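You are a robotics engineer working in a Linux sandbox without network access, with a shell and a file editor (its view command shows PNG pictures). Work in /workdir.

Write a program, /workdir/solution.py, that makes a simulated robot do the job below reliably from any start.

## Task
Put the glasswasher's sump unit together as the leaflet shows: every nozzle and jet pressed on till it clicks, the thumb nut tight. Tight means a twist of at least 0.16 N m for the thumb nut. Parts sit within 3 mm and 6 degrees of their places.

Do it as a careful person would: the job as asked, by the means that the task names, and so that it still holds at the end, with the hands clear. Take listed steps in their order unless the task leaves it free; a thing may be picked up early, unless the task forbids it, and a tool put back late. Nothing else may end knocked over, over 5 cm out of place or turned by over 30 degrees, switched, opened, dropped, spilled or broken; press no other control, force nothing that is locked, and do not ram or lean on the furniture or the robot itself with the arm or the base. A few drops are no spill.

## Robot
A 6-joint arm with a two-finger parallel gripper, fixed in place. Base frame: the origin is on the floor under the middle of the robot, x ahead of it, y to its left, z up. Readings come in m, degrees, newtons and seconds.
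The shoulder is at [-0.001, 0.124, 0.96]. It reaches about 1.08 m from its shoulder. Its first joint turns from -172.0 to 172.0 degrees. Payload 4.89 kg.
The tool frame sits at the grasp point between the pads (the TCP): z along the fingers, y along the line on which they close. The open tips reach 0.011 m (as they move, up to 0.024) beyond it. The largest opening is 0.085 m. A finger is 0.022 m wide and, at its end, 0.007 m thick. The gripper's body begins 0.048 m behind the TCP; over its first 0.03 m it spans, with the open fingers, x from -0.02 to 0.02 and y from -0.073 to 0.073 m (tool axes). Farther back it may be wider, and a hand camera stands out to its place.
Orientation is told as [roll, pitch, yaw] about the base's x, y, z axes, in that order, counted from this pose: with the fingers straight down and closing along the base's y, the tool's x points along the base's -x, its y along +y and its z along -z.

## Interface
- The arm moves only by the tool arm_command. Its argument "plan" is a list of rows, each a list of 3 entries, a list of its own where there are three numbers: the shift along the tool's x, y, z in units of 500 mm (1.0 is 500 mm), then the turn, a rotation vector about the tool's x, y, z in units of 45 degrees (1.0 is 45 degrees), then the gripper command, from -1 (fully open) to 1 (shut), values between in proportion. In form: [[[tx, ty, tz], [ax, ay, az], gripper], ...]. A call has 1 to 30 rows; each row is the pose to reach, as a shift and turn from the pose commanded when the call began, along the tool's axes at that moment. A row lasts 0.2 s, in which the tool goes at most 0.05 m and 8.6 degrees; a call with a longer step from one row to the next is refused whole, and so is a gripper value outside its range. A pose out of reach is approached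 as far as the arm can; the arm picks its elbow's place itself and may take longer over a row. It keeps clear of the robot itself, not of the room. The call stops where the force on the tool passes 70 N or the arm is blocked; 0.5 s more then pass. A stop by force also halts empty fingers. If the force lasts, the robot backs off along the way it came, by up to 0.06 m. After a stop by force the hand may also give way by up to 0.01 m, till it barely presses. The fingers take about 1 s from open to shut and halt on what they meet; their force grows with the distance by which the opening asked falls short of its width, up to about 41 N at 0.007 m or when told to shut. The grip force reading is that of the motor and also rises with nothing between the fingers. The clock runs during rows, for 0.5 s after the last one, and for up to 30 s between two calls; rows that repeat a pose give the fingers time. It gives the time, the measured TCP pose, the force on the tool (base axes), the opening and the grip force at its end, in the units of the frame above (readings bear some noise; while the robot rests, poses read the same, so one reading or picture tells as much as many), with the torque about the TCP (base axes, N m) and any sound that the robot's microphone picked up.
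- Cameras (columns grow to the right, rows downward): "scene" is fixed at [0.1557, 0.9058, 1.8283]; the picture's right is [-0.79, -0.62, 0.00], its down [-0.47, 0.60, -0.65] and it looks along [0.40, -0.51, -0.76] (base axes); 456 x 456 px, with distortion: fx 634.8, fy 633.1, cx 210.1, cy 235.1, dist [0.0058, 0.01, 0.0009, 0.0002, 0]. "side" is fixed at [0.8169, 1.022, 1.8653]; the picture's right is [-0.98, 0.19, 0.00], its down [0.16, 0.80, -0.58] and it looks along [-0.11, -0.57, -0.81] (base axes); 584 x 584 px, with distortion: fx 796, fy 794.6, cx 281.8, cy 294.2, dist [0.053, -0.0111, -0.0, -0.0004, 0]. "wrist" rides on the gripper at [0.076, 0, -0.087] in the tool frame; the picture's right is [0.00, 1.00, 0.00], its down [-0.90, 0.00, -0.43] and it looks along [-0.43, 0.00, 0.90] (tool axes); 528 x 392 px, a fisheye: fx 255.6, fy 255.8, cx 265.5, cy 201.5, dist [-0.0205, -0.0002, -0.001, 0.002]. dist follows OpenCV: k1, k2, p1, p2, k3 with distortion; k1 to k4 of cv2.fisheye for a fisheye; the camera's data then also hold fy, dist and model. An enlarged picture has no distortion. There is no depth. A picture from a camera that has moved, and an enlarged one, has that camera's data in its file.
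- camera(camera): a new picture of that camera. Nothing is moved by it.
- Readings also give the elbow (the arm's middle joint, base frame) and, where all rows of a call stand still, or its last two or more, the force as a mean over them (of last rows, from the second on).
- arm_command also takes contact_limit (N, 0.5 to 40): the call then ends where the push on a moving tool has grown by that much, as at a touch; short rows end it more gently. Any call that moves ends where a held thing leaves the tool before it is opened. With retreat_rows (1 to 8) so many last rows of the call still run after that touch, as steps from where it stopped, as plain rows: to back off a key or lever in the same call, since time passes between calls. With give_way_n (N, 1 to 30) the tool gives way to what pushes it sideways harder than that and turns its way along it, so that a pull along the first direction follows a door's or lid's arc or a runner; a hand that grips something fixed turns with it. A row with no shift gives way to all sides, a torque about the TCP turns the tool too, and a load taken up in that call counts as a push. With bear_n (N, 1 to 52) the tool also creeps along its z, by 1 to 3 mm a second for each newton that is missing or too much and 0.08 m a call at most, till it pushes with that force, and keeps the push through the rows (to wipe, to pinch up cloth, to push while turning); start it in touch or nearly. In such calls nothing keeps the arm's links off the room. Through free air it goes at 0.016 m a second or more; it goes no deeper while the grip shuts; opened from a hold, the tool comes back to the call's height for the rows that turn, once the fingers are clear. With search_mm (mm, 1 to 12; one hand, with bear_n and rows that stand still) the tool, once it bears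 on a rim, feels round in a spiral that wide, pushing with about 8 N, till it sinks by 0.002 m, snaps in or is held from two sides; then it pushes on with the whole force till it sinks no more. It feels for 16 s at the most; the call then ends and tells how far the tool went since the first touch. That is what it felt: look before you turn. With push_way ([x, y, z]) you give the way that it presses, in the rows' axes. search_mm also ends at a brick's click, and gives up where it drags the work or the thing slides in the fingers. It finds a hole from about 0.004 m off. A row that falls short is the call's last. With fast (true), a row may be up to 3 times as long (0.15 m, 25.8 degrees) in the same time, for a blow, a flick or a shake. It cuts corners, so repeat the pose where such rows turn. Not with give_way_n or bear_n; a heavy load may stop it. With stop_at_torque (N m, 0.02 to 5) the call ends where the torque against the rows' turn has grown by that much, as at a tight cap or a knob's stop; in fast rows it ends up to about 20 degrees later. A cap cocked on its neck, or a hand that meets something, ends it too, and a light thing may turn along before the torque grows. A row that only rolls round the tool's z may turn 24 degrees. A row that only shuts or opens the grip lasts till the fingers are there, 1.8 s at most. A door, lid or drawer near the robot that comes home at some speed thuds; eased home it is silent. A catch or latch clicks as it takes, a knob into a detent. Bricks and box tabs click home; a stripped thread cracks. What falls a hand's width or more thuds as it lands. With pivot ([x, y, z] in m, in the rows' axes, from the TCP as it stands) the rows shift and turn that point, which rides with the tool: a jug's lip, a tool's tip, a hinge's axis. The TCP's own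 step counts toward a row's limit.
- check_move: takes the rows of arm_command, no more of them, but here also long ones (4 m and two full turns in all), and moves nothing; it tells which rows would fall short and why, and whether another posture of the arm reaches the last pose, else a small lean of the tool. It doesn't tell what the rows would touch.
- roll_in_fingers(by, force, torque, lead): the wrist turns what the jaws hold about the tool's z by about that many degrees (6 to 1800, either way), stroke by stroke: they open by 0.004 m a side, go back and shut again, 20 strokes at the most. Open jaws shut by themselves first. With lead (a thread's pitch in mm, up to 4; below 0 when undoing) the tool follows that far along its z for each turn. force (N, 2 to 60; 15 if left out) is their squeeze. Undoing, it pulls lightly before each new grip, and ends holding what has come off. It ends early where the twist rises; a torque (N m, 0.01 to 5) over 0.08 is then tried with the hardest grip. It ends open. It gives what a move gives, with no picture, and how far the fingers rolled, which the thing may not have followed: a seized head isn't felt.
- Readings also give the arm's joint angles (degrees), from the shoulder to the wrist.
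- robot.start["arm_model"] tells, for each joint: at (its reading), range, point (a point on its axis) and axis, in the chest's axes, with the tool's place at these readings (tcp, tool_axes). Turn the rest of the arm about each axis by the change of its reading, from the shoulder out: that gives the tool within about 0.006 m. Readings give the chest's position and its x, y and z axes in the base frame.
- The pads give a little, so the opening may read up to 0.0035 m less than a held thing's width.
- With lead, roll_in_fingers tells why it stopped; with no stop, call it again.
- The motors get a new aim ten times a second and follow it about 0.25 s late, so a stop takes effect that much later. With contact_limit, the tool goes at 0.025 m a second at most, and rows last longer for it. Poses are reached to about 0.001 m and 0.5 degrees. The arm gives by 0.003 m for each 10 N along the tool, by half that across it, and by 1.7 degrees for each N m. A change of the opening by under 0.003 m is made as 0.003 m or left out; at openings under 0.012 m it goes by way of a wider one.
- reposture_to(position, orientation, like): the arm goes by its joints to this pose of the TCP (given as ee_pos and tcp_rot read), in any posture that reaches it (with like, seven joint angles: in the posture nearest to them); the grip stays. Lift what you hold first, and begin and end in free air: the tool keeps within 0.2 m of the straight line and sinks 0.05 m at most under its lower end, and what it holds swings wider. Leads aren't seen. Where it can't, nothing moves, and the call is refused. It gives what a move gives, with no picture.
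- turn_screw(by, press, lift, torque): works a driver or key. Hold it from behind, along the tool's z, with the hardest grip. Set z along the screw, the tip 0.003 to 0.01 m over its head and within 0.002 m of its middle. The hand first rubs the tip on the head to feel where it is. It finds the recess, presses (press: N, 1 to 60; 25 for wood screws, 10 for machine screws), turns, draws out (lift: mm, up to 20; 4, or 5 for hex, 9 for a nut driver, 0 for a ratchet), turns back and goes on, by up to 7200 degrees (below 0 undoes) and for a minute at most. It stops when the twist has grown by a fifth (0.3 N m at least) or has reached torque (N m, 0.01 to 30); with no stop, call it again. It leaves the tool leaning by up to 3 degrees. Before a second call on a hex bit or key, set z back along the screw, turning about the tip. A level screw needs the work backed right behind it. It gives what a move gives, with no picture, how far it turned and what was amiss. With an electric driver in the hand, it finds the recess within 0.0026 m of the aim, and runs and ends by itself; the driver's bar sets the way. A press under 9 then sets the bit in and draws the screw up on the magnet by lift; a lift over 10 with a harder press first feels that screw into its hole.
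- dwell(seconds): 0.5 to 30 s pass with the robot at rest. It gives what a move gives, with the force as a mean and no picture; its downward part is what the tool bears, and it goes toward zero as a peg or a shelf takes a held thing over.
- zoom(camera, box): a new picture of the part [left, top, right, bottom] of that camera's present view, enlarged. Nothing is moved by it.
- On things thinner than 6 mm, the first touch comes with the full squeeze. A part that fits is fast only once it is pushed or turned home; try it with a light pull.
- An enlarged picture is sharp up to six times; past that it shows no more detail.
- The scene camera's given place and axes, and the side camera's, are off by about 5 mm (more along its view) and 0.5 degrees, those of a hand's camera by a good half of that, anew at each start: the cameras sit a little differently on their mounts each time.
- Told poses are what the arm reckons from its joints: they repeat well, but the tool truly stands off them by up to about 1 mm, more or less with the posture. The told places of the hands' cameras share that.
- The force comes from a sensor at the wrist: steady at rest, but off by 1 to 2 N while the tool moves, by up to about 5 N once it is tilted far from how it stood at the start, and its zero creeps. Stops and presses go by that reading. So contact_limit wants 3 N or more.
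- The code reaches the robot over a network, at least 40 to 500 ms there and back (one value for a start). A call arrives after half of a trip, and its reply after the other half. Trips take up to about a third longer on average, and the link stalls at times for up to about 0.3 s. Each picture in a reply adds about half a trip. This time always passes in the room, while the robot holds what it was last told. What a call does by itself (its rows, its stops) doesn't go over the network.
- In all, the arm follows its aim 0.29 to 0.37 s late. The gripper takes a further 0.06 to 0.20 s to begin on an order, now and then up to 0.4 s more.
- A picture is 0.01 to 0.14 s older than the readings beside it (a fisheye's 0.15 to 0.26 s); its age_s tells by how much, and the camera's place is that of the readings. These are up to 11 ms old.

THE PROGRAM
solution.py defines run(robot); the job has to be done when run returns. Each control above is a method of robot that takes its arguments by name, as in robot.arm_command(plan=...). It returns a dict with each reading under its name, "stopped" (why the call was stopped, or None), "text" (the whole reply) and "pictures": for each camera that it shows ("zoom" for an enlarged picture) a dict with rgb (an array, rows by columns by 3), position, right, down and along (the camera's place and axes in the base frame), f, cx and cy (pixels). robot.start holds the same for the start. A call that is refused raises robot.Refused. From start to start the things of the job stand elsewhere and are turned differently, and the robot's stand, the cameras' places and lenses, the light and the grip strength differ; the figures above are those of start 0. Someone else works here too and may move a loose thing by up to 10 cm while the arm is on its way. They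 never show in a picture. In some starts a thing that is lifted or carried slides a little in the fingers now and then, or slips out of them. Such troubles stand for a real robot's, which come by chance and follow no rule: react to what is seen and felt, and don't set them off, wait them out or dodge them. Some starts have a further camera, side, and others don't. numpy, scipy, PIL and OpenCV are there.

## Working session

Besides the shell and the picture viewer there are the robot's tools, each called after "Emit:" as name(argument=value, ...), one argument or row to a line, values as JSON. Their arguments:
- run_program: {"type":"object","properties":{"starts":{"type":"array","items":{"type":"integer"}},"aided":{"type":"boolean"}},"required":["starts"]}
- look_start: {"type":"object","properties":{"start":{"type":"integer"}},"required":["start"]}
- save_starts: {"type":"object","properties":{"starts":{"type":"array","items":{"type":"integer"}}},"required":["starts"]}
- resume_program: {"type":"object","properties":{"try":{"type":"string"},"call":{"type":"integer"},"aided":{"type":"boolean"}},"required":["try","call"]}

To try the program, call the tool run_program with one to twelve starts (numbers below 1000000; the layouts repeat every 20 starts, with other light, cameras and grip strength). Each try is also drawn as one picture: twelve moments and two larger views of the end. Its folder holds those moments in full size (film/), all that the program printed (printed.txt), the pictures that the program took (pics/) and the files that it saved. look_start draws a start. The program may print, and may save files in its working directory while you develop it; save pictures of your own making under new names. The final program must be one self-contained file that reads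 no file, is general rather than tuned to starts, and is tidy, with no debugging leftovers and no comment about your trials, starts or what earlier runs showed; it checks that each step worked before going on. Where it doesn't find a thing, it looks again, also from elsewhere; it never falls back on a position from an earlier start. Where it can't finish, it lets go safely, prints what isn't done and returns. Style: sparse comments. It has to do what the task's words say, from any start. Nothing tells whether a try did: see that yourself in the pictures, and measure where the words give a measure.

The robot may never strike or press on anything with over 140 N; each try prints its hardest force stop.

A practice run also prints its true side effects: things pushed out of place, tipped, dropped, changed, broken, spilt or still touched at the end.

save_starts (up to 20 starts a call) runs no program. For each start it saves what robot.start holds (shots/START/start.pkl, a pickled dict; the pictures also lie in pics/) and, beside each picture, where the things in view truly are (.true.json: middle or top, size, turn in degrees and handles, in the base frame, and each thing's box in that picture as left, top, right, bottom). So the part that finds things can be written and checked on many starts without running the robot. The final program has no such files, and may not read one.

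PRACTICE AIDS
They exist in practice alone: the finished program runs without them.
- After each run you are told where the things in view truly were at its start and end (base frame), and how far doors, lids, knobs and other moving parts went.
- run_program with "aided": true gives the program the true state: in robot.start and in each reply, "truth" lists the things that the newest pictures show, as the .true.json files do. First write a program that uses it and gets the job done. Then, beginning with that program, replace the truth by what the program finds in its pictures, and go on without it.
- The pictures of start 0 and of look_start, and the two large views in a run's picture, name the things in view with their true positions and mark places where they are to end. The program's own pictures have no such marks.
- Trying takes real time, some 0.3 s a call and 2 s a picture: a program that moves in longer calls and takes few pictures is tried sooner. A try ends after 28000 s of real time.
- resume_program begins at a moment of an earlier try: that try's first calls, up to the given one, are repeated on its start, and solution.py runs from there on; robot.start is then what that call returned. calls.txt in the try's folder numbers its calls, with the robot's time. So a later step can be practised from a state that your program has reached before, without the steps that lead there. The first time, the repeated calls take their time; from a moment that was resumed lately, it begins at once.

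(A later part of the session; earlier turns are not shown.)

View /workdir/dev/a.png

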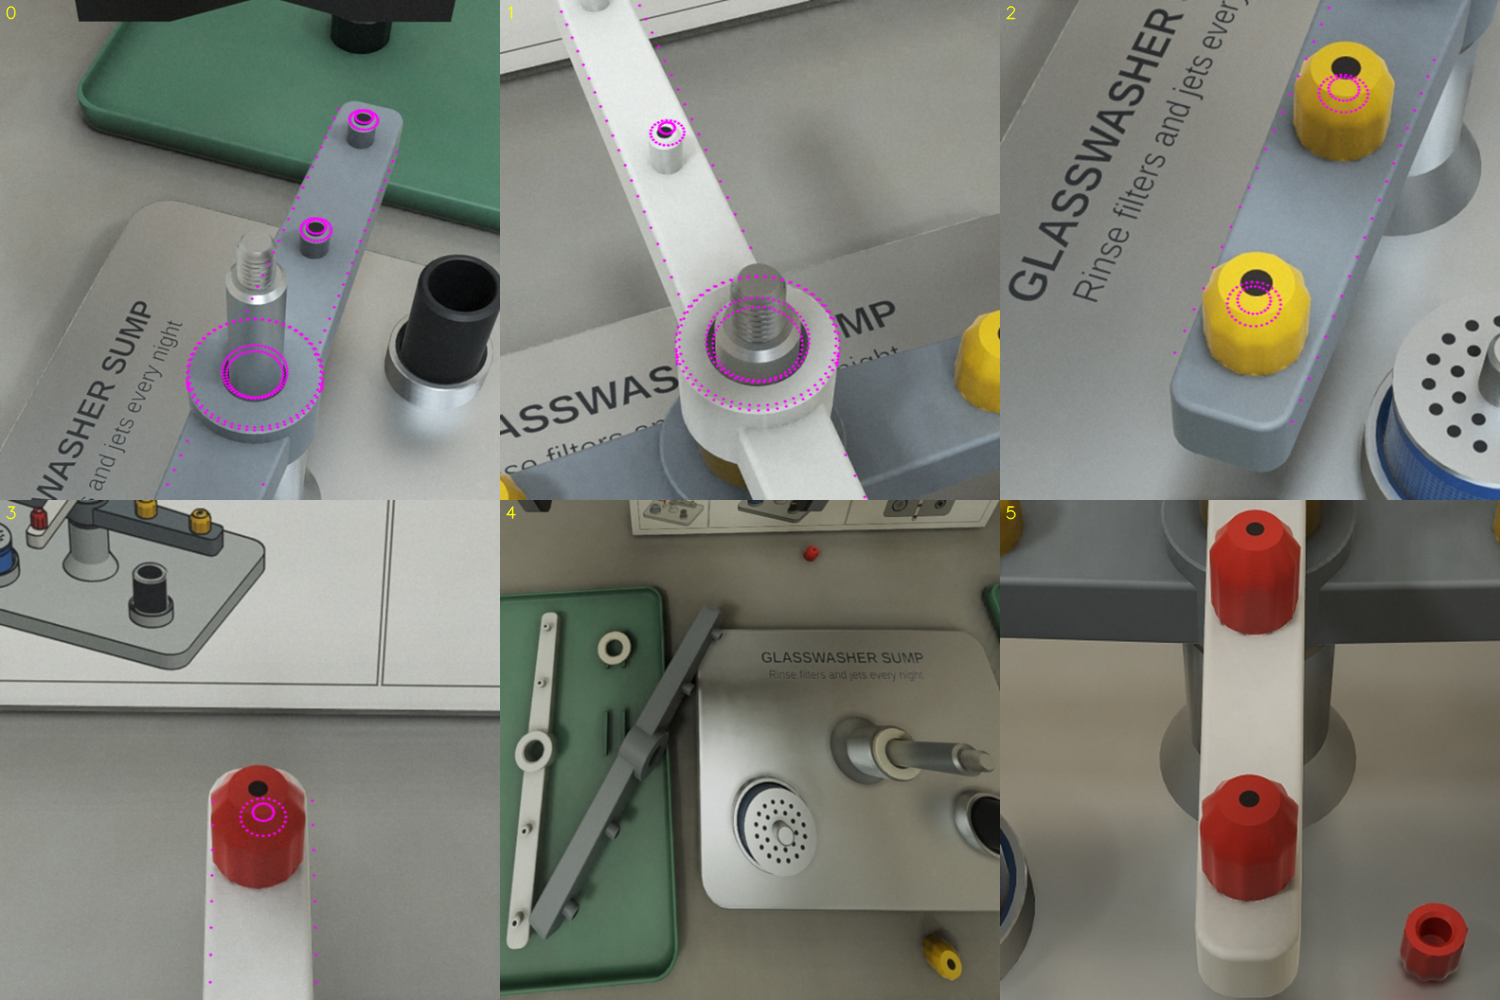

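```bash
cd /workdir && wc -l src/*.py && cat src/a_base.py src/b_shapes.py src/c_view.py
```

```text
   69 src/a_base.py
  198 src/b_shapes.py
   69 src/c_view.py
  162 src/d_fit.py
  138 src/e_room.py
  140 src/e_spot.py
  160 src/f_arm.py
  705 src/g_job.py
 1641 total
"""Assembles the glasswasher's sump unit in the order of its leaflet."""
from contextlib import suppress
from copy import copy
from dataclasses import dataclass
from functools import cached_property

import cv2
import numpy as np
from scipy import ndimage
from scipy.optimize import least_squares
from scipy.spatial.transform import Rotation

MM = 1e-3
UP = np.array([0.0, 0.0, 1.0])


class Failed(Exception):
    """A step that can't be finished."""


class Retry(Exception):
    """A step that has to begin again with a new look."""


class Slipped(Retry):
    """The held part is gone."""


def unit(v):
    return v / np.maximum(np.linalg.norm(v, axis=-1, keepdims=True), 1e-12)


def turn(vector):
    return Rotation.from_rotvec(vector).as_matrix()


def level(yaw):
    return turn(UP * np.radians(yaw))


def heading(v):
    return np.degrees(np.arctan2(v[1], v[0]))


def wrap(angle, period=360):
    return (angle + period / 2) % period - period / 2


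def off_line(point, origin, way):
    return float(np.linalg.norm(np.cross(point - origin, unit(way))))


def apart(a, b):
    return float(np.hypot(a[0] - b[0], a[1] - b[1]))


def angle(a, b):
    return float(np.degrees(np.arccos(np.clip(unit(a) @ unit(b), -1, 1))))


def tilt(axes):
    return angle(axes[:, 2], UP)


def hand_axes(yaw, lean=0.0):
    """Fingers down, camera behind them as seen along yaw; lean tips the wrist to the camera's side."""
    return level(yaw) @ turn([0, -np.radians(lean), 0]) @ np.diag([-1.0, 1.0, -1.0])


class Lathe:
    """A solid of revolution: its outline as (radius, height) in mm, about an upright axis at (x, y)."""

    def __init__(self, profile, x=0.0, y=0.0, lowest=0.0):
        self.profile = np.array(profile, float) * MM
        self.origin = np.array([x, y, 0.0]) * MM
        self.lowest = lowest * MM
        cells = np.round(self.profile * 1e4).astype(np.int32)
        body = np.zeros(cells.max(0)[::-1] + 3, np.uint8)
        cv2.fillPoly(body, [cells + [0, 1]], 1)
        self.body = cv2.erode(body, np.ones((3, 3)))

    def moved(self, offset):
        other = copy(self)
        other.origin = self.origin + offset
        return other

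    def edges(self, eye):
        """Points and tangents of the rims and flanks that are visible from eye."""
        eye = eye - self.origin
        points, tangents = [], []
        for r, z in self.profile:
            if r > 0:
                a = np.linspace(0, 2 * np.pi, int(np.clip(r / MM * 6, 24, 56)), endpoint=False)
                points.append(np.c_[r * np.cos(a), r * np.sin(a), z + 0 * a])
                tangents.append(np.c_[-np.sin(a), np.cos(a), 0 * a])
        for (r0, z0), (r1, z1) in zip(self.profile, self.profile[1:]):
            if z0 - z1 > 3.5 * MM:
                cosine = (r0 + (r1 - r0) * (eye[2] - z0) / (z1 - z0)) / max(np.hypot(*eye[:2]), 1e-9)
                for side in (-1, 1) if abs(cosine) < 0.8 else ():
                    a = np.arctan2(eye[1], eye[0]) + side * np.arccos(cosine)
                    ends = np.outer([r0, r1], [np.cos(a), np.sin(a), 0]) + np.outer([z0, z1], UP)
                    line = np.linspace(*ends, int((z0 - z1) / MM) + 2)[1:-1]
                    points.append(line)
                    tangents.append(np.tile(unit(ends[1] - ends[0]), (len(line), 1)))
        points, tangents = np.vstack(points), np.vstack(tangents)
        way = points[:, None] + unit(eye - points)[:, None] * np.geomspace(0.5 * MM, 0.1, 48)[:, None]
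        rows = np.clip(way[..., 2] * 1e4 + 1.5, 0, self.body.shape[0] - 1).astype(int)
        columns = np.clip(np.hypot(way[..., 0], way[..., 1]) * 1e4 + 0.5, 0, self.body.shape[1] - 1).astype(int)
        visible = ~self.body[rows, columns].any(1) & (points[:, 2] >= self.lowest)
        return points[visible] + self.origin, tangents[visible]


class Bar:
    """An arm's bar, a box along x, by its half length, half width, bottom and top in mm."""

    def __init__(self, length, width, bottom, top):
        self.corners = np.array([(0, -width, bottom), (0, -width, top), (0, width, top), (0, width, bottom)]) * MM
        self.steps = np.outer([-1, 1], np.linspace(26, length - 4, 20)).reshape(-1, 1) * [MM, 0, 0]

    def edges(self, eye):
        """Points and tangents of the two long edges that bound it as seen from eye."""
        sides = np.cross(unit((self.corners - eye) * [0, 1, 1]), self.corners.mean(0) - eye)[:, 0]
        points = np.vstack([self.corners[k] + self.steps for k in (sides.argmin(), sides.argmax())])
        return points, np.tile([1.0, 0, 0], (len(points), 1))


def sleeve(radius, height, lowest=0.0):
    return Lathe([(8.5, 1.2), (8.5, height - 1.25), (9.75, height), (radius - 0.65, height),
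                  (radius, height - 0.65), (radius, 0.65)], lowest=lowest)


def peg(x, radius, hole, top):
    return Lathe([(0, top), (hole, top), (radius, top - 1.25), (radius, top - 8), (0, top - 8)], x, lowest=top - 2)


def socket(hole, bore, seat):
    return Lathe([(0, 22), (hole, 22), (bore, 22), (bore, 33.7), (bore + 2, 35.8), (bore + 4.1, 35.6),
                  (bore + 4.5, 18), (0, 18)], *seat[:2] / MM, lowest=20)


PLATE_HALF = (0.105, 0.14)
PLATE_TOP, SOCKET_FLOOR, SOCKET_RIM, SHOULDER, SHAFT_END, SPINDLE_TOP = 0.022, 0.022, 0.036, 0.076, 0.146, 0.158
FILTER_SEAT, PIPE_SEAT = np.array([-0.05, 0.085, 0.0]), np.array([-0.05, -0.085, 0.0])
FILTER_SOCKET, PIPE_SOCKET = [socket(20.3, 25.6, FILTER_SEAT)], [socket(11.4, 16.6, PIPE_SEAT)]
SPINDLE = [Lathe([(0, 157.6), (3.6, 157.6), (5, 155.8), (5, 146), (6.5, 146), (8, 144.4), (8, 76), (0, 76)],
                 lowest=122)]
PLATE = FILTER_SOCKET + PIPE_SOCKET + SPINDLE
WASH_PEGS, RINSE_PEGS = (-115, -60, 60, 115), (-108, -55, 55, 108)
TRAY_FLOOR, TRAY_RIM, RAIL_HEIGHT = 0.006, 0.015, 0.008
LEAFLET_HALF, LEAFLET_SLOPE = (0.15, 0.21), 52


@dataclass(frozen=True, eq=False)
class Kind:
    """A kind of part. Its colour shows on face, a ring given by two radii and a height in mm.
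    The fingers take it where it is width wide, with their tips hold_at above its foot."""
    name: str
    count: int
    colour: str
    face: tuple
    radius: float
    height: float
    width: float
    hold_at: float
    shape: list
    pegs: tuple = ()

    def span(self):
        """The radius of the ball that holds the part."""
        return self.pegs[-1] * MM + 0.02 if self.pegs else np.hypot(self.radius, self.height / 2)


PIPE = Kind("overflow pipe", 1, "pitch", (0, 12.5, 50), 0.016, 0.05, 0.032, 0.022,
            [Lathe([(12.5, 0), (12.5, 48.8), (14.8, 50), (16, 47.8), (16, 2)], lowest=1)])
FILTER = Kind("fine filter", 1, "blue", (21.7, 25, 36), 0.025, 0.036, 0.05, 0.018,
              [Lathe([(21.7, 0), (21.7, 34.6), (22.9, 36), (24.95, 35.3), (25, 1.5)], lowest=1)])
STRAINER = Kind("scrap strainer", 1, "dotted", (6, 25, 26), 0.025, 0.04, 0.012, 0.028,
                [Lathe([(0, 40), (4.8, 40), (6, 38.8), (6, 26), (25, 26), (25, 24), (21, 24), (21, 1.5), (0, 0)])])
RING = Kind("bearing ring", 2, "white", (9, 16, 5), 0.016, 0.005, 0.032, -0.003, [sleeve(16, 5)])
WASH_ARM = Kind("wash arm", 1, "grey", (9, 20.4, 24.4), 0.0205, 0.0244, 0.041, 0.01,
                [sleeve(20.45, 24.4, 18)] + [peg(x, 5, 3.1, 26.1) for x in WASH_PEGS], WASH_PEGS)
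NOZZLE = Kind("wash nozzle", 4, "yellow", (2.9, 9.3, 15), 0.01, 0.016, 0.0195, 0.002,
              [Lathe([(0, 16.2), (2.9, 16.2), (7, 16), (9.65, 12), (9.65, 0), (5.5, 0), (0, 0)])])
BUSH = Kind("spacer bush", 1, "brass", (9, 13, 16), 0.013, 0.016, 0.026, 0.003, [sleeve(12.95, 16)])
RINSE_ARM = Kind("rinse arm", 1, "white", (9, 15.5, 20), 0.0155, 0.02, 0.031, 0.004,
                 [sleeve(15.5, 20, 14)] + [peg(x, 3.5, 1.6, 22.1) for x in RINSE_PEGS], RINSE_PEGS)
NUT = Kind("thumb nut", 1, "black", (0, 16.4, 19), 0.017, 0.02, 0.033, 0.004,
           [Lathe([(0, 20), (14, 20), (16.6, 16.9), (16.6, 0), (5.5, 0), (0, 0)])])
JET = Kind("rinse jet", 4, "red", (1.4, 7, 15), 0.0075, 0.016, 0.0145, 0.002,
           [Lathe([(0, 16.2), (1.4, 16.2), (4.5, 16), (7.2, 12), (7.2, 0), (4, 0), (0, 0)])])
KINDS = (PIPE, FILTER, STRAINER, RING, WASH_ARM, NOZZLE, BUSH, RINSE_ARM, NUT, JET)
EITHER_WAY_UP, VIVID = (PIPE, FILTER, RING, BUSH), (FILTER, NOZZLE, BUSH, JET)


@dataclass(frozen=True, eq=False)
class Seat:
    """Where a part goes, in the axes of its carrier (None for the plate).
    The guide is the socket, spindle or peg that takes it, and begins mouth above the seat.
    Till it is pressed or screwed home, the part stands proud of the seat.
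    An arm tips on the spindle by sag degrees when one of its pegs is pushed."""
    kind: Kind
    carrier: Kind
    offset: np.ndarray
    mouth: float
    guide: list
    proud: float = 0.0
    yaw: float = 0.0
    sag: float = 0.0


def on_spindle(kind, height, **more):
    return Seat(kind, None, UP * height, SPINDLE_TOP - height, SPINDLE, **more)


def on_pegs(kind, arm, height, sag):
    return [Seat(kind, arm, np.array([arm.pegs[k] * MM, 0, height]), 0.008, [arm.shape[k + 1]], proud=0.008,
                 sag=sag * np.sign(arm.pegs[k])) for k in (1, 2, 0, 3)]


LEAFLET = [Seat(PIPE, None, PIPE_SEAT + UP * SOCKET_FLOOR, 0.014, PIPE_SOCKET),
           Seat(FILTER, None, FILTER_SEAT + UP * SOCKET_FLOOR, 0.014, FILTER_SOCKET),
           Seat(STRAINER, FILTER, UP * 0.012, 0.024, FILTER.shape),
           on_spindle(RING, SHOULDER),
           on_spindle(WASH_ARM, 0.081, yaw=90),
           *on_pegs(NOZZLE, WASH_ARM, 0.018, 4.5),
           on_spindle(BUSH, 0.105),
           on_spindle(RINSE_ARM, 0.121),
           on_spindle(RING, 0.141),
           on_spindle(NUT, SHAFT_END, proud=0.008),
           *on_pegs(JET, RINSE_ARM, 0.014, 4.2)]
THREAD_PITCH, NUT_TORQUE, HARDEST_PRESS = 0.0015, 0.28, 52


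@dataclass(eq=False)
class Pose:
    """The middle of a thing's foot, its axes as columns, and the share of its edges that a picture bore out."""
    at: np.ndarray
    axes: np.ndarray
    quality: float = 0.0

    def point(self, offset):
        return self.at + np.asarray(offset) @ self.axes.T

    def shifted(self, offset):
        return Pose(self.point(offset), self.axes, self.quality)

    def raised(self, by):
        return Pose(self.at + UP * by, self.axes, self.quality)

    def at_height(self, z):
        return self.raised(z - self.at[2])

    def turned(self, pivot, rotation, shift=0.0):
        return Pose(pivot + rotation @ (self.at - pivot) + shift, rotation @ self.axes, self.quality)

    def towards(self, other, share):
        rotation = Rotation.from_matrix(other.axes @ self.axes.T).as_rotvec()
        return self.turned(self.at, turn(rotation * share), (other.at - self.at) * share)

    def swung(self, pivot, yaw):
        return self.turned(pivot, level(yaw))

    def __matmul__(self, other):
        return Pose(self.point(other.at), self.axes @ other.axes, other.quality)

    def inverse(self):
        return Pose(-self.at @ self.axes, self.axes.T)
class View:
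    """A picture with its camera; mount corrects the told place and axes of the hand camera."""

    def __init__(self, picture, mount=np.zeros(6)):
        self.picture = picture
        self.rgb = np.ascontiguousarray(picture["rgb"])
        self.smooth = cv2.GaussianBlur(self.rgb.astype(np.float32), (0, 0), 1.0)
        self.focal = np.array([picture["f"], picture.get("fy", picture["f"])])
        self.middle = np.array([picture["cx"], picture["cy"]])
        self.told = Rotation.from_matrix([picture[k] for k in ("right", "down", "along")]).as_matrix()
        self.remount(mount)

    @cached_property
    def edges(self):
        field = edge_field(self.smooth)
        return cv2.GaussianBlur(field, (0, 0), 0.8) - 0.7 * cv2.GaussianBlur(field, (0, 0), 5)

    def remount(self, mount):
        self.axes = turn(mount[3:]) @ self.told
        self.eye = np.asarray(self.picture["position"]) + mount[:3] @ self.told

    def project(self, points):
        v = (points - self.eye) @ self.axes.T
        k = self.picture.get("dist")
        if self.picture.get("model") == "fisheye":
            t = np.arctan2(np.linalg.norm(v[..., :2], axis=-1), v[..., 2])[..., None]
            xy = unit(v[..., :2]) * t * np.polyval([*k[::-1], 1], t * t)
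        else:
            xy = v[..., :2] / np.maximum(v[..., 2:], 1e-3)
            if k is not None:
                xy = xy * np.polyval([k[1], k[0], 1], np.minimum((xy * xy).sum(-1, keepdims=True), 1))
        return self.middle + self.focal * xy

    def ray(self, pixel):
        return np.append((pixel - self.middle) / self.focal, 1) @ self.axes

    def at_height(self, ray, z):
        return self.eye + ray * (z - self.eye[2]) / ray[2]

    def shows(self, pixels, margin=2):
        return ((pixels >= margin) & (pixels < np.array(self.rgb.shape[1::-1]) - 1 - margin)).all(-1)

    def colours(self, points):
        return sample(self.smooth, self.project(points))


def sample(image, pixels):
    where = np.asarray(pixels, np.float32)
    values = cv2.remap(image, where if where.ndim == 3 else where[None], None, cv2.INTER_LINEAR,
                       borderMode=cv2.BORDER_REPLICATE)
    return values if where.ndim == 3 else values[0]


def grid(centre, axes, half_x, half_y, step):
    x, y = np.meshgrid(np.arange(-half_x, half_x, step), np.arange(-half_y, half_y, step), indexing="ij")
    return centre + x[..., None] * axes[:, 0] + y[..., None] * axes[:, 1]


def hsv(rgb):
    """Hue in degrees, saturation from 0 to 1, and brightness."""
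    rgb = np.asarray(rgb, np.float32)
    return np.moveaxis(cv2.cvtColor(rgb.reshape(-1, 1, 3), cv2.COLOR_RGB2HSV).reshape(rgb.shape), -1, 0)


def is_green(rgb):
    hue, saturation, value = hsv(rgb)
    return (hue > 95) & (hue < 175) & (saturation > 0.2) & (value > 25)
```

```bash
cd /workdir && cat src/d_fit.py src/e_room.py src/e_spot.py
```

```text
def outline(view, shape, pose, margin=2):
    """The shape's visible edges: their points in the room, their pixels and their normals in the picture."""
    parts = [lathe.edges((view.eye - pose.at) @ pose.axes) for lathe in shape]
    points = pose.point(np.vstack([p for p, _ in parts]))
    pixels = view.project(points)
    along = unit(view.project(points + 1e-5 * np.vstack([t for _, t in parts]) @ pose.axes.T) - pixels)
    shown = view.shows(pixels, margin)
    return points[shown], pixels[shown], np.c_[along[:, 1], -along[:, 0]][shown]


def edge_field(image):
    """The direction of the edge at each pixel, as a doubled angle, weighted from 0 to 1 by its contrast."""
    image = np.log(image + 15)
    gx, gy = (cv2.Sobel(image, cv2.CV_32F, *order) / 8 for order in ((1, 0), (0, 1)))
    field = np.dstack([(gx * gx - gy * gy).sum(2), 2 * (gx * gy).sum(2)])
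    size = np.sqrt(np.linalg.norm(field, axis=2, keepdims=True)) + 1e-6
    return field / (size * (size + 0.04))


def matches(view, shape, pose, search):
    """How well the outline matches the picture for each shift, in pixels, up to about search."""
    points, pixels, normals = outline(view, shape, pose)
    if len(points) < 20:
        return np.zeros((1, 1), np.float32), pose.at
    middle = points.mean(0)
    span = int(np.clip(search * view.focal[0] / ((middle - view.eye) @ view.axes[2]), 2, 160))
    field = np.pad(view.edges, ((span, span + 1), (span, span + 1), (0, 0)))
    score = np.zeros((2 * span + 1, 2 * span + 1), np.float32)
    for (u, v), (nx, ny) in zip(np.round(pixels).astype(int), normals):
        score += field[v:v + 2 * span + 1, u:u + 2 * span + 1] @ np.float32([nx * nx - ny * ny, 2 * nx * ny])
    return score / len(points), middle


def slide(view, shape, pose, search):
    """The pose at the same height, within search, whose outline best matches the picture."""
    score, middle = matches(view, shape, pose, search)
    shift = np.array(np.unravel_index(score.argmax(), score.shape))[::-1] - len(score) // 2
    at = pose.at + view.at_height(view.ray(view.project(middle) + shift), middle[2]) - middle
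    return Pose(at, pose.axes, score.max())


def nearest_edges(view, pixels, normals, reach):
    """How far along each normal the picture has an edge, and how clear it is, from 0 to 1."""
    steps = np.arange(-reach - 1, reach + 1.1, 0.5)
    line = pixels[:, None] + steps[:, None] * normals[:, None]
    sideways = (normals[:, ::-1] * [1, -1])[:, None]
    profile = np.mean([sample(view.smooth, line + s * sideways) for s in (-1.5, 0, 1.5)], 0)
    slope = np.linalg.norm(profile[:, 2:] - profile[:, :-2], axis=2)
    before, here, after, steps = slope[:, :-2], slope[:, 1:-1], slope[:, 2:], steps[2:-2]
    peaks = here * (here >= before) * (here > after)
    nearest = np.arange(len(pixels)), np.argmax(np.sqrt(peaks) * np.exp(-0.5 * (steps / reach) ** 2), 1)
    fine = (before - after)[nearest] / np.minimum((before - 2 * here + after)[nearest], -1e-6)
    return steps[nearest[1]] + 0.25 * np.clip(fine, -1, 1), np.clip((peaks[nearest] - 1.5) / 3, 0, 1)


def fit(view, shape, pose, search=0.006, rise=0.0, sway=0.0, spin=0.0):
    """Refines a pose on a picture's edges; rise (m), sway and spin (degrees) say how unsure the rest of it is."""
    if search:
        pose = slide(view, shape, pose, search)
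    doubt = np.maximum([0.01, 0.01, rise, *np.radians([sway, sway, spin])], 1e-7)
    moved = np.zeros(6)
    for reach in (5, 4, 3, 2, 2, 2):
        points, pixels, normals = outline(view, shape, pose, reach + 2)
        if len(points) < 20:
            return Pose(pose.at, pose.axes)
        offsets, clear = nearest_edges(view, pixels, normals, reach)
        pivot = pose.point(UP * ((points.mean(0) - pose.at) @ pose.axes[:, 2]))
        nudges = [*np.eye(3), *(np.cross(axis, points - pivot) for axis in np.eye(3))]
        slopes = np.stack([((view.project(points + 1e-6 * n) - pixels) * normals).sum(1) for n in nudges], 1) * 1e6
        step = np.zeros(6)
        for _ in range(5):
            weights = 0.2 * clear / (1 + ((offsets - slopes @ step) / (0.3 * reach)) ** 2) ** 2
            step = np.linalg.solve(slopes.T * weights @ slopes + np.diag(doubt ** -2),
                                   slopes.T * weights @ offsets - moved / doubt ** 2)
        moved += step
        pose = pose.turned(pivot, turn(step[3:]), step[:3])
        pose.quality = np.mean(clear * (np.abs(offsets - slopes @ step) < 1.2))
    return pose


def best(poses):
    return max(poses, key=lambda pose: pose.quality)


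def best_fit(view, shape, guesses, search, **doubts):
    """The best fit from several guesses."""
    rough = sorted((slide(view, shape, guess, search) for guess in guesses), key=lambda pose: -pose.quality)
    return best(fit(view, shape, pose, 0, **doubts) for pose in rough[:10])


def fit_bar(view, shape, pose, rise):
    """Fits an arm that may be tipped, turned, and up to rise higher or lower: first its hub, then its pegs."""
    tops = [lathe.origin + UP * lathe.profile[:, 1].max() for lathe in shape]
    pitch, yaw = np.radians(np.mgrid[-16:16:0.7, -12:12:0.3].reshape(2, -1))
    turns = turn(np.c_[0 * yaw, pitch, yaw] @ pose.axes.T)
    found = []
    for _ in range(2):
        pose = best_fit(view, shape[:1], [pose.raised(z) for z in np.linspace(-rise, rise, 7)], 0.012 + rise / 2, sway=4)
        hub = pose.point(tops[0])
        shifts = np.arange(-rise, rise, 0.0007)[:, None] * (hub - view.eye) / (hub - view.eye)[2]
        score = 0
        for lathe, top in zip(shape[1:], pose.point(tops[1:])):
            peg_score, _ = matches(view, [lathe], pose, 0.04)
            pixels = view.project(hub + shifts[:, None] + turns @ (top - hub)) - view.project(top)
            score = score + sample(peg_score, pixels + len(peg_score) // 2)
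        for k in np.argsort(-score.max(1))[:4]:
            found.append(fit(view, shape, pose.turned(hub, turns[score[k].argmax()], shifts[k]), 0, 0.003, 2, 2))
        pose = best(found)
    return pose


def dark_discs(view):
    """The middle and the radius, in pixels, of each dark round patch."""
    grey = view.smooth.max(2)
    dark = (grey < 0.38 * cv2.morphologyEx(grey, cv2.MORPH_CLOSE, np.ones((121, 121)))).astype(np.uint8)
    dark = cv2.morphologyEx(dark, cv2.MORPH_OPEN, cv2.getStructuringElement(cv2.MORPH_ELLIPSE, (11, 11)))
    for contour in cv2.findContours(dark, cv2.RETR_EXTERNAL, cv2.CHAIN_APPROX_NONE)[0]:
        middle, radius = cv2.minEnclosingCircle(contour)
        if cv2.contourArea(contour) > 0.65 * np.pi * radius ** 2:
            yield np.array(middle), radius


def find_plate(view):
    """The plate, from the two drain holes whose distance gives its height."""
    plates = []
    discs = list(dark_discs(view))
    for large, large_radius in discs:
        for small, small_radius in discs:
            if 1.3 < large_radius / small_radius < 2.4 and 6 < apart(large, small) / large_radius < 11:
                a, b = (view.at_height(view.ray(pixel), view.eye[2] - 1) - view.eye for pixel in (large, small))
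                axes = level(heading(a - b) - 90)
                hole = view.eye + a * apart(FILTER_SEAT, PIPE_SEAT) / apart(a, b)
                pose = fit(view, PLATE, Pose(hole - axes @ FILTER_SEAT - UP * SOCKET_FLOOR, axes), 0, 0.01, 0, 2)
                plates += [pose] * bool(pose.quality > 0.4)
    return best(plates) if plates else None


def solve_mount(views, plate):
    """The hand camera's error of place and axes, the plate, and the misfit, from views of the spindle."""
    mount, tip = np.zeros(6), plate.point(UP * SHAFT_END)
    for search in (0.01, 0.002):
        sights = []
        for view in views:
            view.remount(mount)
            seen = fit(view, SPINDLE, Pose(tip - UP * SHAFT_END, plate.axes), search, rise=search / 5)
            if seen.quality > 0.35:
                sights.append((view, view.project(seen.point(UP * SHAFT_END))))
        if len(sights) < len(views) - 2:
            return mount, plate, np.inf

        def misfit(x):
            errors = [x[:3] / 0.003, x[3:6] / 0.006]
            for view, pixel in sights:
                view.remount(x[:6])
                errors.append(np.cross(unit(view.ray(pixel)), x[6:] - view.eye) / (0.15 * MM))
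            return np.concatenate(errors)

        result = least_squares(misfit, np.r_[mount, tip], loss="soft_l1", f_scale=2, x_scale=MM)
        mount, tip = result.x[:6], result.x[6:]
    return mount, Pose(tip - UP * SHAFT_END, plate.axes), 0.15 * MM * np.sqrt(np.mean(result.fun[6:] ** 2))


def find_workplace(views):
    """Roughly where the middle between the two green trays is; x points away from the robot."""
    masks = [cv2.morphologyEx(is_green(v.smooth).astype(np.float32), cv2.MORPH_OPEN, np.ones((3, 3))) for v in views]
    most, places, green = 0, None, None
    for z in np.arange(0.5, 0.95, 0.005):
        points = grid(np.array([0.55, 0, z]), np.eye(3), 0.65, 1.1, 0.01)
        pixels = [view.project(points) for view in views]
        votes = sum((sample(m, p) > 0.5) & v.shows(p) for v, m, p in zip(views, masks, pixels))
        agreement = (votes > 1).sum() / ((votes > 0).sum() + 100)
        if agreement > most:
            most, places, green = agreement, points, votes > 0
    if most < 0.15:
        return None
    labels, count = ndimage.label(ndimage.binary_closing(green))
    trays = sorted((places[labels == k + 1] for k in range(count)), key=len)[-2:]
    if len(trays) < 2 or len(trays[0]) < 200:
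        return None
    a, b = (tray.mean(0) for tray in trays)
    middle = (a + b) / 2
    return Pose(middle, level(heading(middle) + wrap(heading(a - b) + 90 - heading(middle), 180)))




@dataclass(eq=False)
class Block:
    """An obstacle: a prism on a rounded rectangle, or only a wall of that thickness along its outline."""
    pose: Pose
    half: tuple
    height: float
    rounding: float = 0.0
    wall: float = 0.0

    def outside(self, points):
        beyond = np.abs((points - self.pose.at) @ self.pose.axes[:, :2]) - self.half + self.rounding
        return np.linalg.norm(np.maximum(beyond, 0), axis=-1) + np.minimum(beyond.max(-1), 0) - self.rounding

    def distance(self, points):
        aside = self.outside(points)
        if self.wall:
            aside = np.abs(aside + self.wall / 2) - self.wall / 2
        above = (points - self.pose.at) @ self.pose.axes[:, 2] - self.height
        return np.hypot(np.maximum(aside, 0), np.maximum(above, 0)) + np.minimum(np.maximum(aside, above), 0)


def blend(views, points, feature):
    """The mean of a feature of the colours at those points, over the views that show them."""
    pixels = [view.project(points) for view in views]
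    shown = [view.shows(p, 12) for view, p in zip(views, pixels)]
    total = sum(feature(sample(view.smooth, p)) * mask for view, p, mask in zip(views, pixels, shown))
    return total / np.maximum(sum(shown), 1)


def find_trays(views, place):
    points = grid(place.point(UP * 0.008), place.axes, 0.3, 0.6, 0.002)
    green = ndimage.binary_opening(blend(views, points, is_green) > 0.5)
    labels, count = ndimage.label(ndimage.binary_closing(green, iterations=2))
    trays = []
    for patch in (points[labels == k + 1] for k in range(count)):
        if len(patch) > 5000:
            middle, size, yaw = cv2.minAreaRect(np.float32(patch[:, :2]))
            pose = Pose(np.array([*middle, place.at[2]]), level(yaw))
            trays.append(Block(pose, np.divide(size, 2) - 0.0015, TRAY_RIM, 0.017, 0.004))
    return trays


def find_walls(views, place):
    """Walls beside the trays, known by the long dark seam where they meet the table."""
    def seam(colours):
        value = ndimage.uniform_filter1d(np.log(colours.max(2) + 10), 9, axis=0)
        depth = np.minimum(np.roll(value, 5, 1), np.roll(value, -5, 1)) - value
        return np.clip(depth / 0.2, 0, 1) * (np.roll(hsv(colours)[1], 8, 1) < 0.3)

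    walls = []
    for side in (-1, 1):
        axes = place.axes * [side, side, 1]
        points = grid(place.point([0, side * 0.57, 0]), axes, 0.19, 0.15, 0.002)
        marks = blend(views, points, seam)
        lines = []
        for yaw in np.arange(-8, 8, 0.25):
            out = (points - place.at) @ (level(yaw) @ axes[:, 1])
            votes, bins = np.histogram(out, np.arange(0.44, 0.7, 0.002), weights=marks / len(marks))
            lines.append((votes.max(), bins[votes.argmax()], yaw))
        votes, out, yaw = max(lines)
        if votes > 0.5:
            walls.append(Block(Pose(place.at, level(yaw) @ axes, votes).shifted([0, out + 1, 0]), (3, 1), 3))
    return walls


def find_leaflet(views, place):
    """The leaflet, a bright sheet that leans back behind the plate, with all that is under it."""
    edge = np.linspace(-1, 1, 24)[:, None] * [0, LEAFLET_HALF[1], 0]
    flank = np.linspace(0.01, 0.15, 8)[:, None] * [1, 0, 0]
    border = np.vstack([edge, edge[0] + flank, edge[-1] + flank])
    inward = np.repeat([[1, 0, 0], [0, 1, 0], [0, -1, 0]], [24, 8, 8], 0)
    feet = grid(place.point([0.27, -0.02, 0]), place.axes, 0.11, 0.13, 0.005).reshape(-1, 1, 3)
    greys = [np.log(cv2.GaussianBlur(view.smooth.min(2), (0, 0), 2) + 10) for view in views]
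    sheet = Pose(place.at, place.axes, -np.inf)
    for yaw in np.arange(-16, 17, 2):
        axes = level(yaw) @ place.axes @ turn([0, -np.radians(LEAFLET_SLOPE), 0])
        total, count = 0, 0
        for view, grey in zip(views, greys):
            inner, outer = (view.project(feet + (border + k * inward) @ axes.T) for k in (0.005, -0.008))
            shown = view.shows(inner) & view.shows(outer)
            total += np.clip((sample(grey, inner) - sample(grey, outer)) / 0.25, -1, 1) * shown
            count += shown
        score = (total / np.maximum(count, 1)).mean(1)
        if score.max() > sheet.quality:
            sheet = Pose(feet[score.argmax(), 0], axes, score.max())
    return [Block(sheet.shifted([LEAFLET_HALF[0], 0, 0]), LEAFLET_HALF, 0.005)] if sheet.quality > 0.4 else []


class Room:
    """What stands on and around the table."""

    def __init__(self, views, place, plate):
        self.table, self.plate = plate.at[2], plate
        self.trays = find_trays(views, place)
        self.fences = find_walls(views, place) + find_leaflet(views, place)

    def slab(self):
        return Block(self.plate, PLATE_HALF, PLATE_TOP, 0.015)

    def floor(self, at):
        if self.slab().outside(at) < 0:
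            return self.table + PLATE_TOP
        return self.table + TRAY_FLOOR * any(tray.outside(at) < 0 for tray in self.trays)

    def landing(self, view, ray, height):
        """The spot on the plate, a tray or the table over which the ray passes at that height."""
        for floor in self.table + np.array([PLATE_TOP, TRAY_FLOOR, 0]):
            at = view.at_height(ray, floor + height) - UP * height
            if self.floor(at) >= floor:
                return at

    def is_open(self, at):
        taken = [self.plate.point(seat) for seat in (FILTER_SEAT, PIPE_SEAT, np.zeros(3))]
        return all(apart(at, place) > 0.028 for place in taken) and all(f.distance(at) > 0 for f in self.fences)


class TopView:
    """The part of a picture within radius of a point, as seen from straight above with pixels of 1 mm."""

    def __init__(self, view, around, radius, fallen=False):
        self.view = view
        self.points = grid(around + UP * 0.02, np.eye(3), radius + 0.03, radius + 0.03, MM)
        pixels = view.project(self.points)
        flat, shown = sample(view.smooth, pixels), view.shows(pixels)
        self.inside = shown & (np.linalg.norm((self.points - around)[..., :2], axis=2) < radius)
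        self.field = edge_field(flat)
        hue, saturation, value = hsv(flat)
        shade = value / (cv2.medianBlur(value.astype(np.uint8), 91) + 1.0)
        plain = saturation < np.where(is_green(flat), 0.24, 0.3)
        lines = np.ones((1, 7)), np.ones((7, 1)), np.eye(5), np.eye(5)[::-1]
        dots = value < 0.9 * np.min([cv2.morphologyEx(value, cv2.MORPH_CLOSE, np.uint8(line)) for line in lines], 0)
        yellow = (np.abs(hue - 47) < 15) & (saturation > 0.42)
        paints = {"pitch": shade < 0.27,
                  "black": (shade > 0.27) & (shade < 0.68) & (saturation * value < 18),
                  "white": plain & (shade > 1.15),
                  "grey": plain & (shade > 0.7),
                  "dotted": plain & ndimage.binary_dilation(dots, iterations=5),
                  "blue": (np.abs(hue - 215) < 22) & (saturation > 0.4),
                  "yellow": yellow,
                  "brass": ndimage.binary_dilation(yellow, iterations=4, mask=value > 235),
                  "red": (np.abs(wrap(hue - 2)) < 14) & (saturation > 0.38)}
        if fallen:
            paints["pitch"] = paints["black"] = paints["pitch"] | paints["black"]
        self.paints = {colour: np.float32(mask & shown) for colour, mask in paints.items()}

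    def faces(self, kind, least):
        """Rays to where the picture has a round face of the kind's size and colour, each with its score."""
        inner, outer, height = kind.face
        if self.paints[kind.colour].sum() < outer ** 2 - inner ** 2:
            return []
        depth = self.view.eye[2] - self.points[0, 0, 2]
        y, x = np.mgrid[-32:33, -32:33] * (depth + 0.017 - height * MM) / depth
        r, bearing = np.hypot(x, y), np.arctan2(y, x)
        face = np.float32((r >= inner) & (r < outer - 0.5))
        rims = sum(np.exp(-0.5 * (r - rim) ** 2) for rim in (inner, outer) if rim)
        roundness = sum(cv2.filter2D(self.field[..., k], -1, np.float32(rims * wave(2 * bearing) / rims.sum()))
                        for k, wave in enumerate((np.cos, np.sin)))
        painted = cv2.filter2D(self.paints[kind.colour], -1, face / face.sum())
        score = (roundness + 0.3 * painted) * (painted > 0.5) * self.inside
        peaks = (score > least) & (score == cv2.dilate(score, np.ones((int(3 * outer),) * 2)))
        order = np.argsort(-score[peaks])
        return list(zip(self.points[peaks][order] - self.view.eye, score[peaks][order]))


def bar_axes(view, kind, at):
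    """Which way an arm with its hub at that place points, or None where no bar leaves the hub."""
    angles = np.radians(np.arange(0, 180, 0.5))[:, None, None]
    along = np.concatenate([np.cos(angles), np.sin(angles), 0 * angles], 2)
    spine = at + UP * (kind.height - 0.006) + along * np.outer([-1, 1], np.arange(0.028, 0.12, 0.004)).reshape(-1, 1)
    left, right, inner_left, inner_right = (np.log(view.colours(spine + np.cross(UP, along) * kind.radius * k) + 15)
                                            for k in (0.8, -0.8, 0.25, -0.25))
    contrast = np.minimum(np.linalg.norm(inner_left - left, axis=2), np.linalg.norm(inner_right - right, axis=2))
    contrast -= np.linalg.norm(inner_left - inner_right, axis=2)
    score = np.mean(np.clip(contrast / 0.2, 0, 1) * view.shows(view.project(spine)), 1)
    score = ndimage.gaussian_filter1d(score, 2, mode="wrap")
    return level(score.argmax() / 2) if score.max() > 0.3 else None


@dataclass(eq=False)
class Part:
    kind: Kind
    pose: Pose
    score: float = 0.0

    def top(self):
        return self.pose.point(UP * self.kind.height)

    def middle(self):
        return self.pose.point(UP * self.kind.height / 2)

    def bottom(self):
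        """The point under the middle that is level with the lowest one."""
        slant = np.radians(tilt(self.pose.axes))
        lowest = (self.kind.shape[0].profile @ [-np.sin(slant), np.cos(slant)]).min(initial=0)
        return np.append(self.middle()[:2], self.pose.at[2] + lowest)

    def stands(self):
        return tilt(self.pose.axes) < 35

    def in_sight(self, eye, ray):
        return min(off_line(point, eye, ray) for point in (self.pose.at, self.middle(), self.top())) < self.kind.radius

    def blocks(self):
        radius, height, span = self.kind.radius, self.kind.height, self.kind.span()
        hub = Block(self.pose, (radius, radius), height, radius)
        return [hub, Block(self.pose, (span, 0.6 * radius), height - 0.006)] if self.kind.pegs else [hub]

    def obstacles(self):
        span = self.kind.span()
        return self.blocks() if self.stands() else [Block(Pose(self.middle(), np.eye(3)), (span, span), span, span)]


def strongest(parts, position):
    """Of the parts that claim the same position, the ones that are seen best."""
    kept = []
    for part in sorted(parts, key=lambda part: -part.score):
        if all(apart(position(part), position(other)) > 0.7 * (part.kind.radius + other.kind.radius) for other in kept):
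            kept.append(part)
    return kept


def spot(view, room, around, radius):
    """The loose parts that stand upright within radius of a point on the table."""
    top, found = TopView(view, around, radius), []
    for kind in KINDS:
        rise = UP * kind.face[2] * MM
        rail = RAIL_HEIGHT * (kind is RING)
        for ray, score in top.faces(kind, 0.33)[:kind.count + 3]:
            at = room.landing(view, ray, rail + rise[2]) + UP * rail
            axes = bar_axes(view, kind, at) if kind.pegs else np.eye(3)
            rim = grid(at + rise, np.eye(3), kind.radius, kind.radius, 1.99 * kind.radius)
            if axes is not None and room.is_open(at) and view.shows(view.project(rim)).all():
                pose = fit(view, kind.shape, Pose(at, axes), 0.004, spin=2 if kind.pegs else 0)
                if pose.quality > 0.55:
                    found.append(Part(kind, pose, pose.quality + score + 0.4 * bool(kind.pegs)))
    return strongest(found, lambda part: view.at_height(part.top() - view.eye, room.table))


def recognise(view, room, kind, at):
    """The best fitting pose of a part near that point, however it has come to rest."""
    if kind.pegs:
        foot = slide(view, kind.shape[:1], Pose(at - UP * kind.height / 2, np.eye(3)), 0.015).at
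        axes = bar_axes(view, kind, foot)
        return Pose(foot, np.eye(3)) if axes is None else fit_bar(view, kind.shape, Pose(foot, axes), 0.03)
    guesses = []
    for slant in (0, 20, 45, 70, 90) + (110, 135, 160, 180) * (kind not in EITHER_WAY_UP):
        for yaw in np.linspace(0, 360, 1 + int(23 * np.sin(np.radians(slant))), endpoint=False):
            part = Part(kind, Pose(np.zeros(3), level(yaw) @ turn([0, np.radians(slant), 0])))
            for rail in (0, RAIL_HEIGHT) if slant == 0 else (0,):
                under = room.landing(view, at - view.eye, rail + (part.middle() - part.bottom())[2])
                guesses.append(Pose(under + UP * rail - part.bottom(), part.pose.axes))
    return best_fit(view, kind.shape, guesses, 0.012, rise=0.002, sway=10)
```

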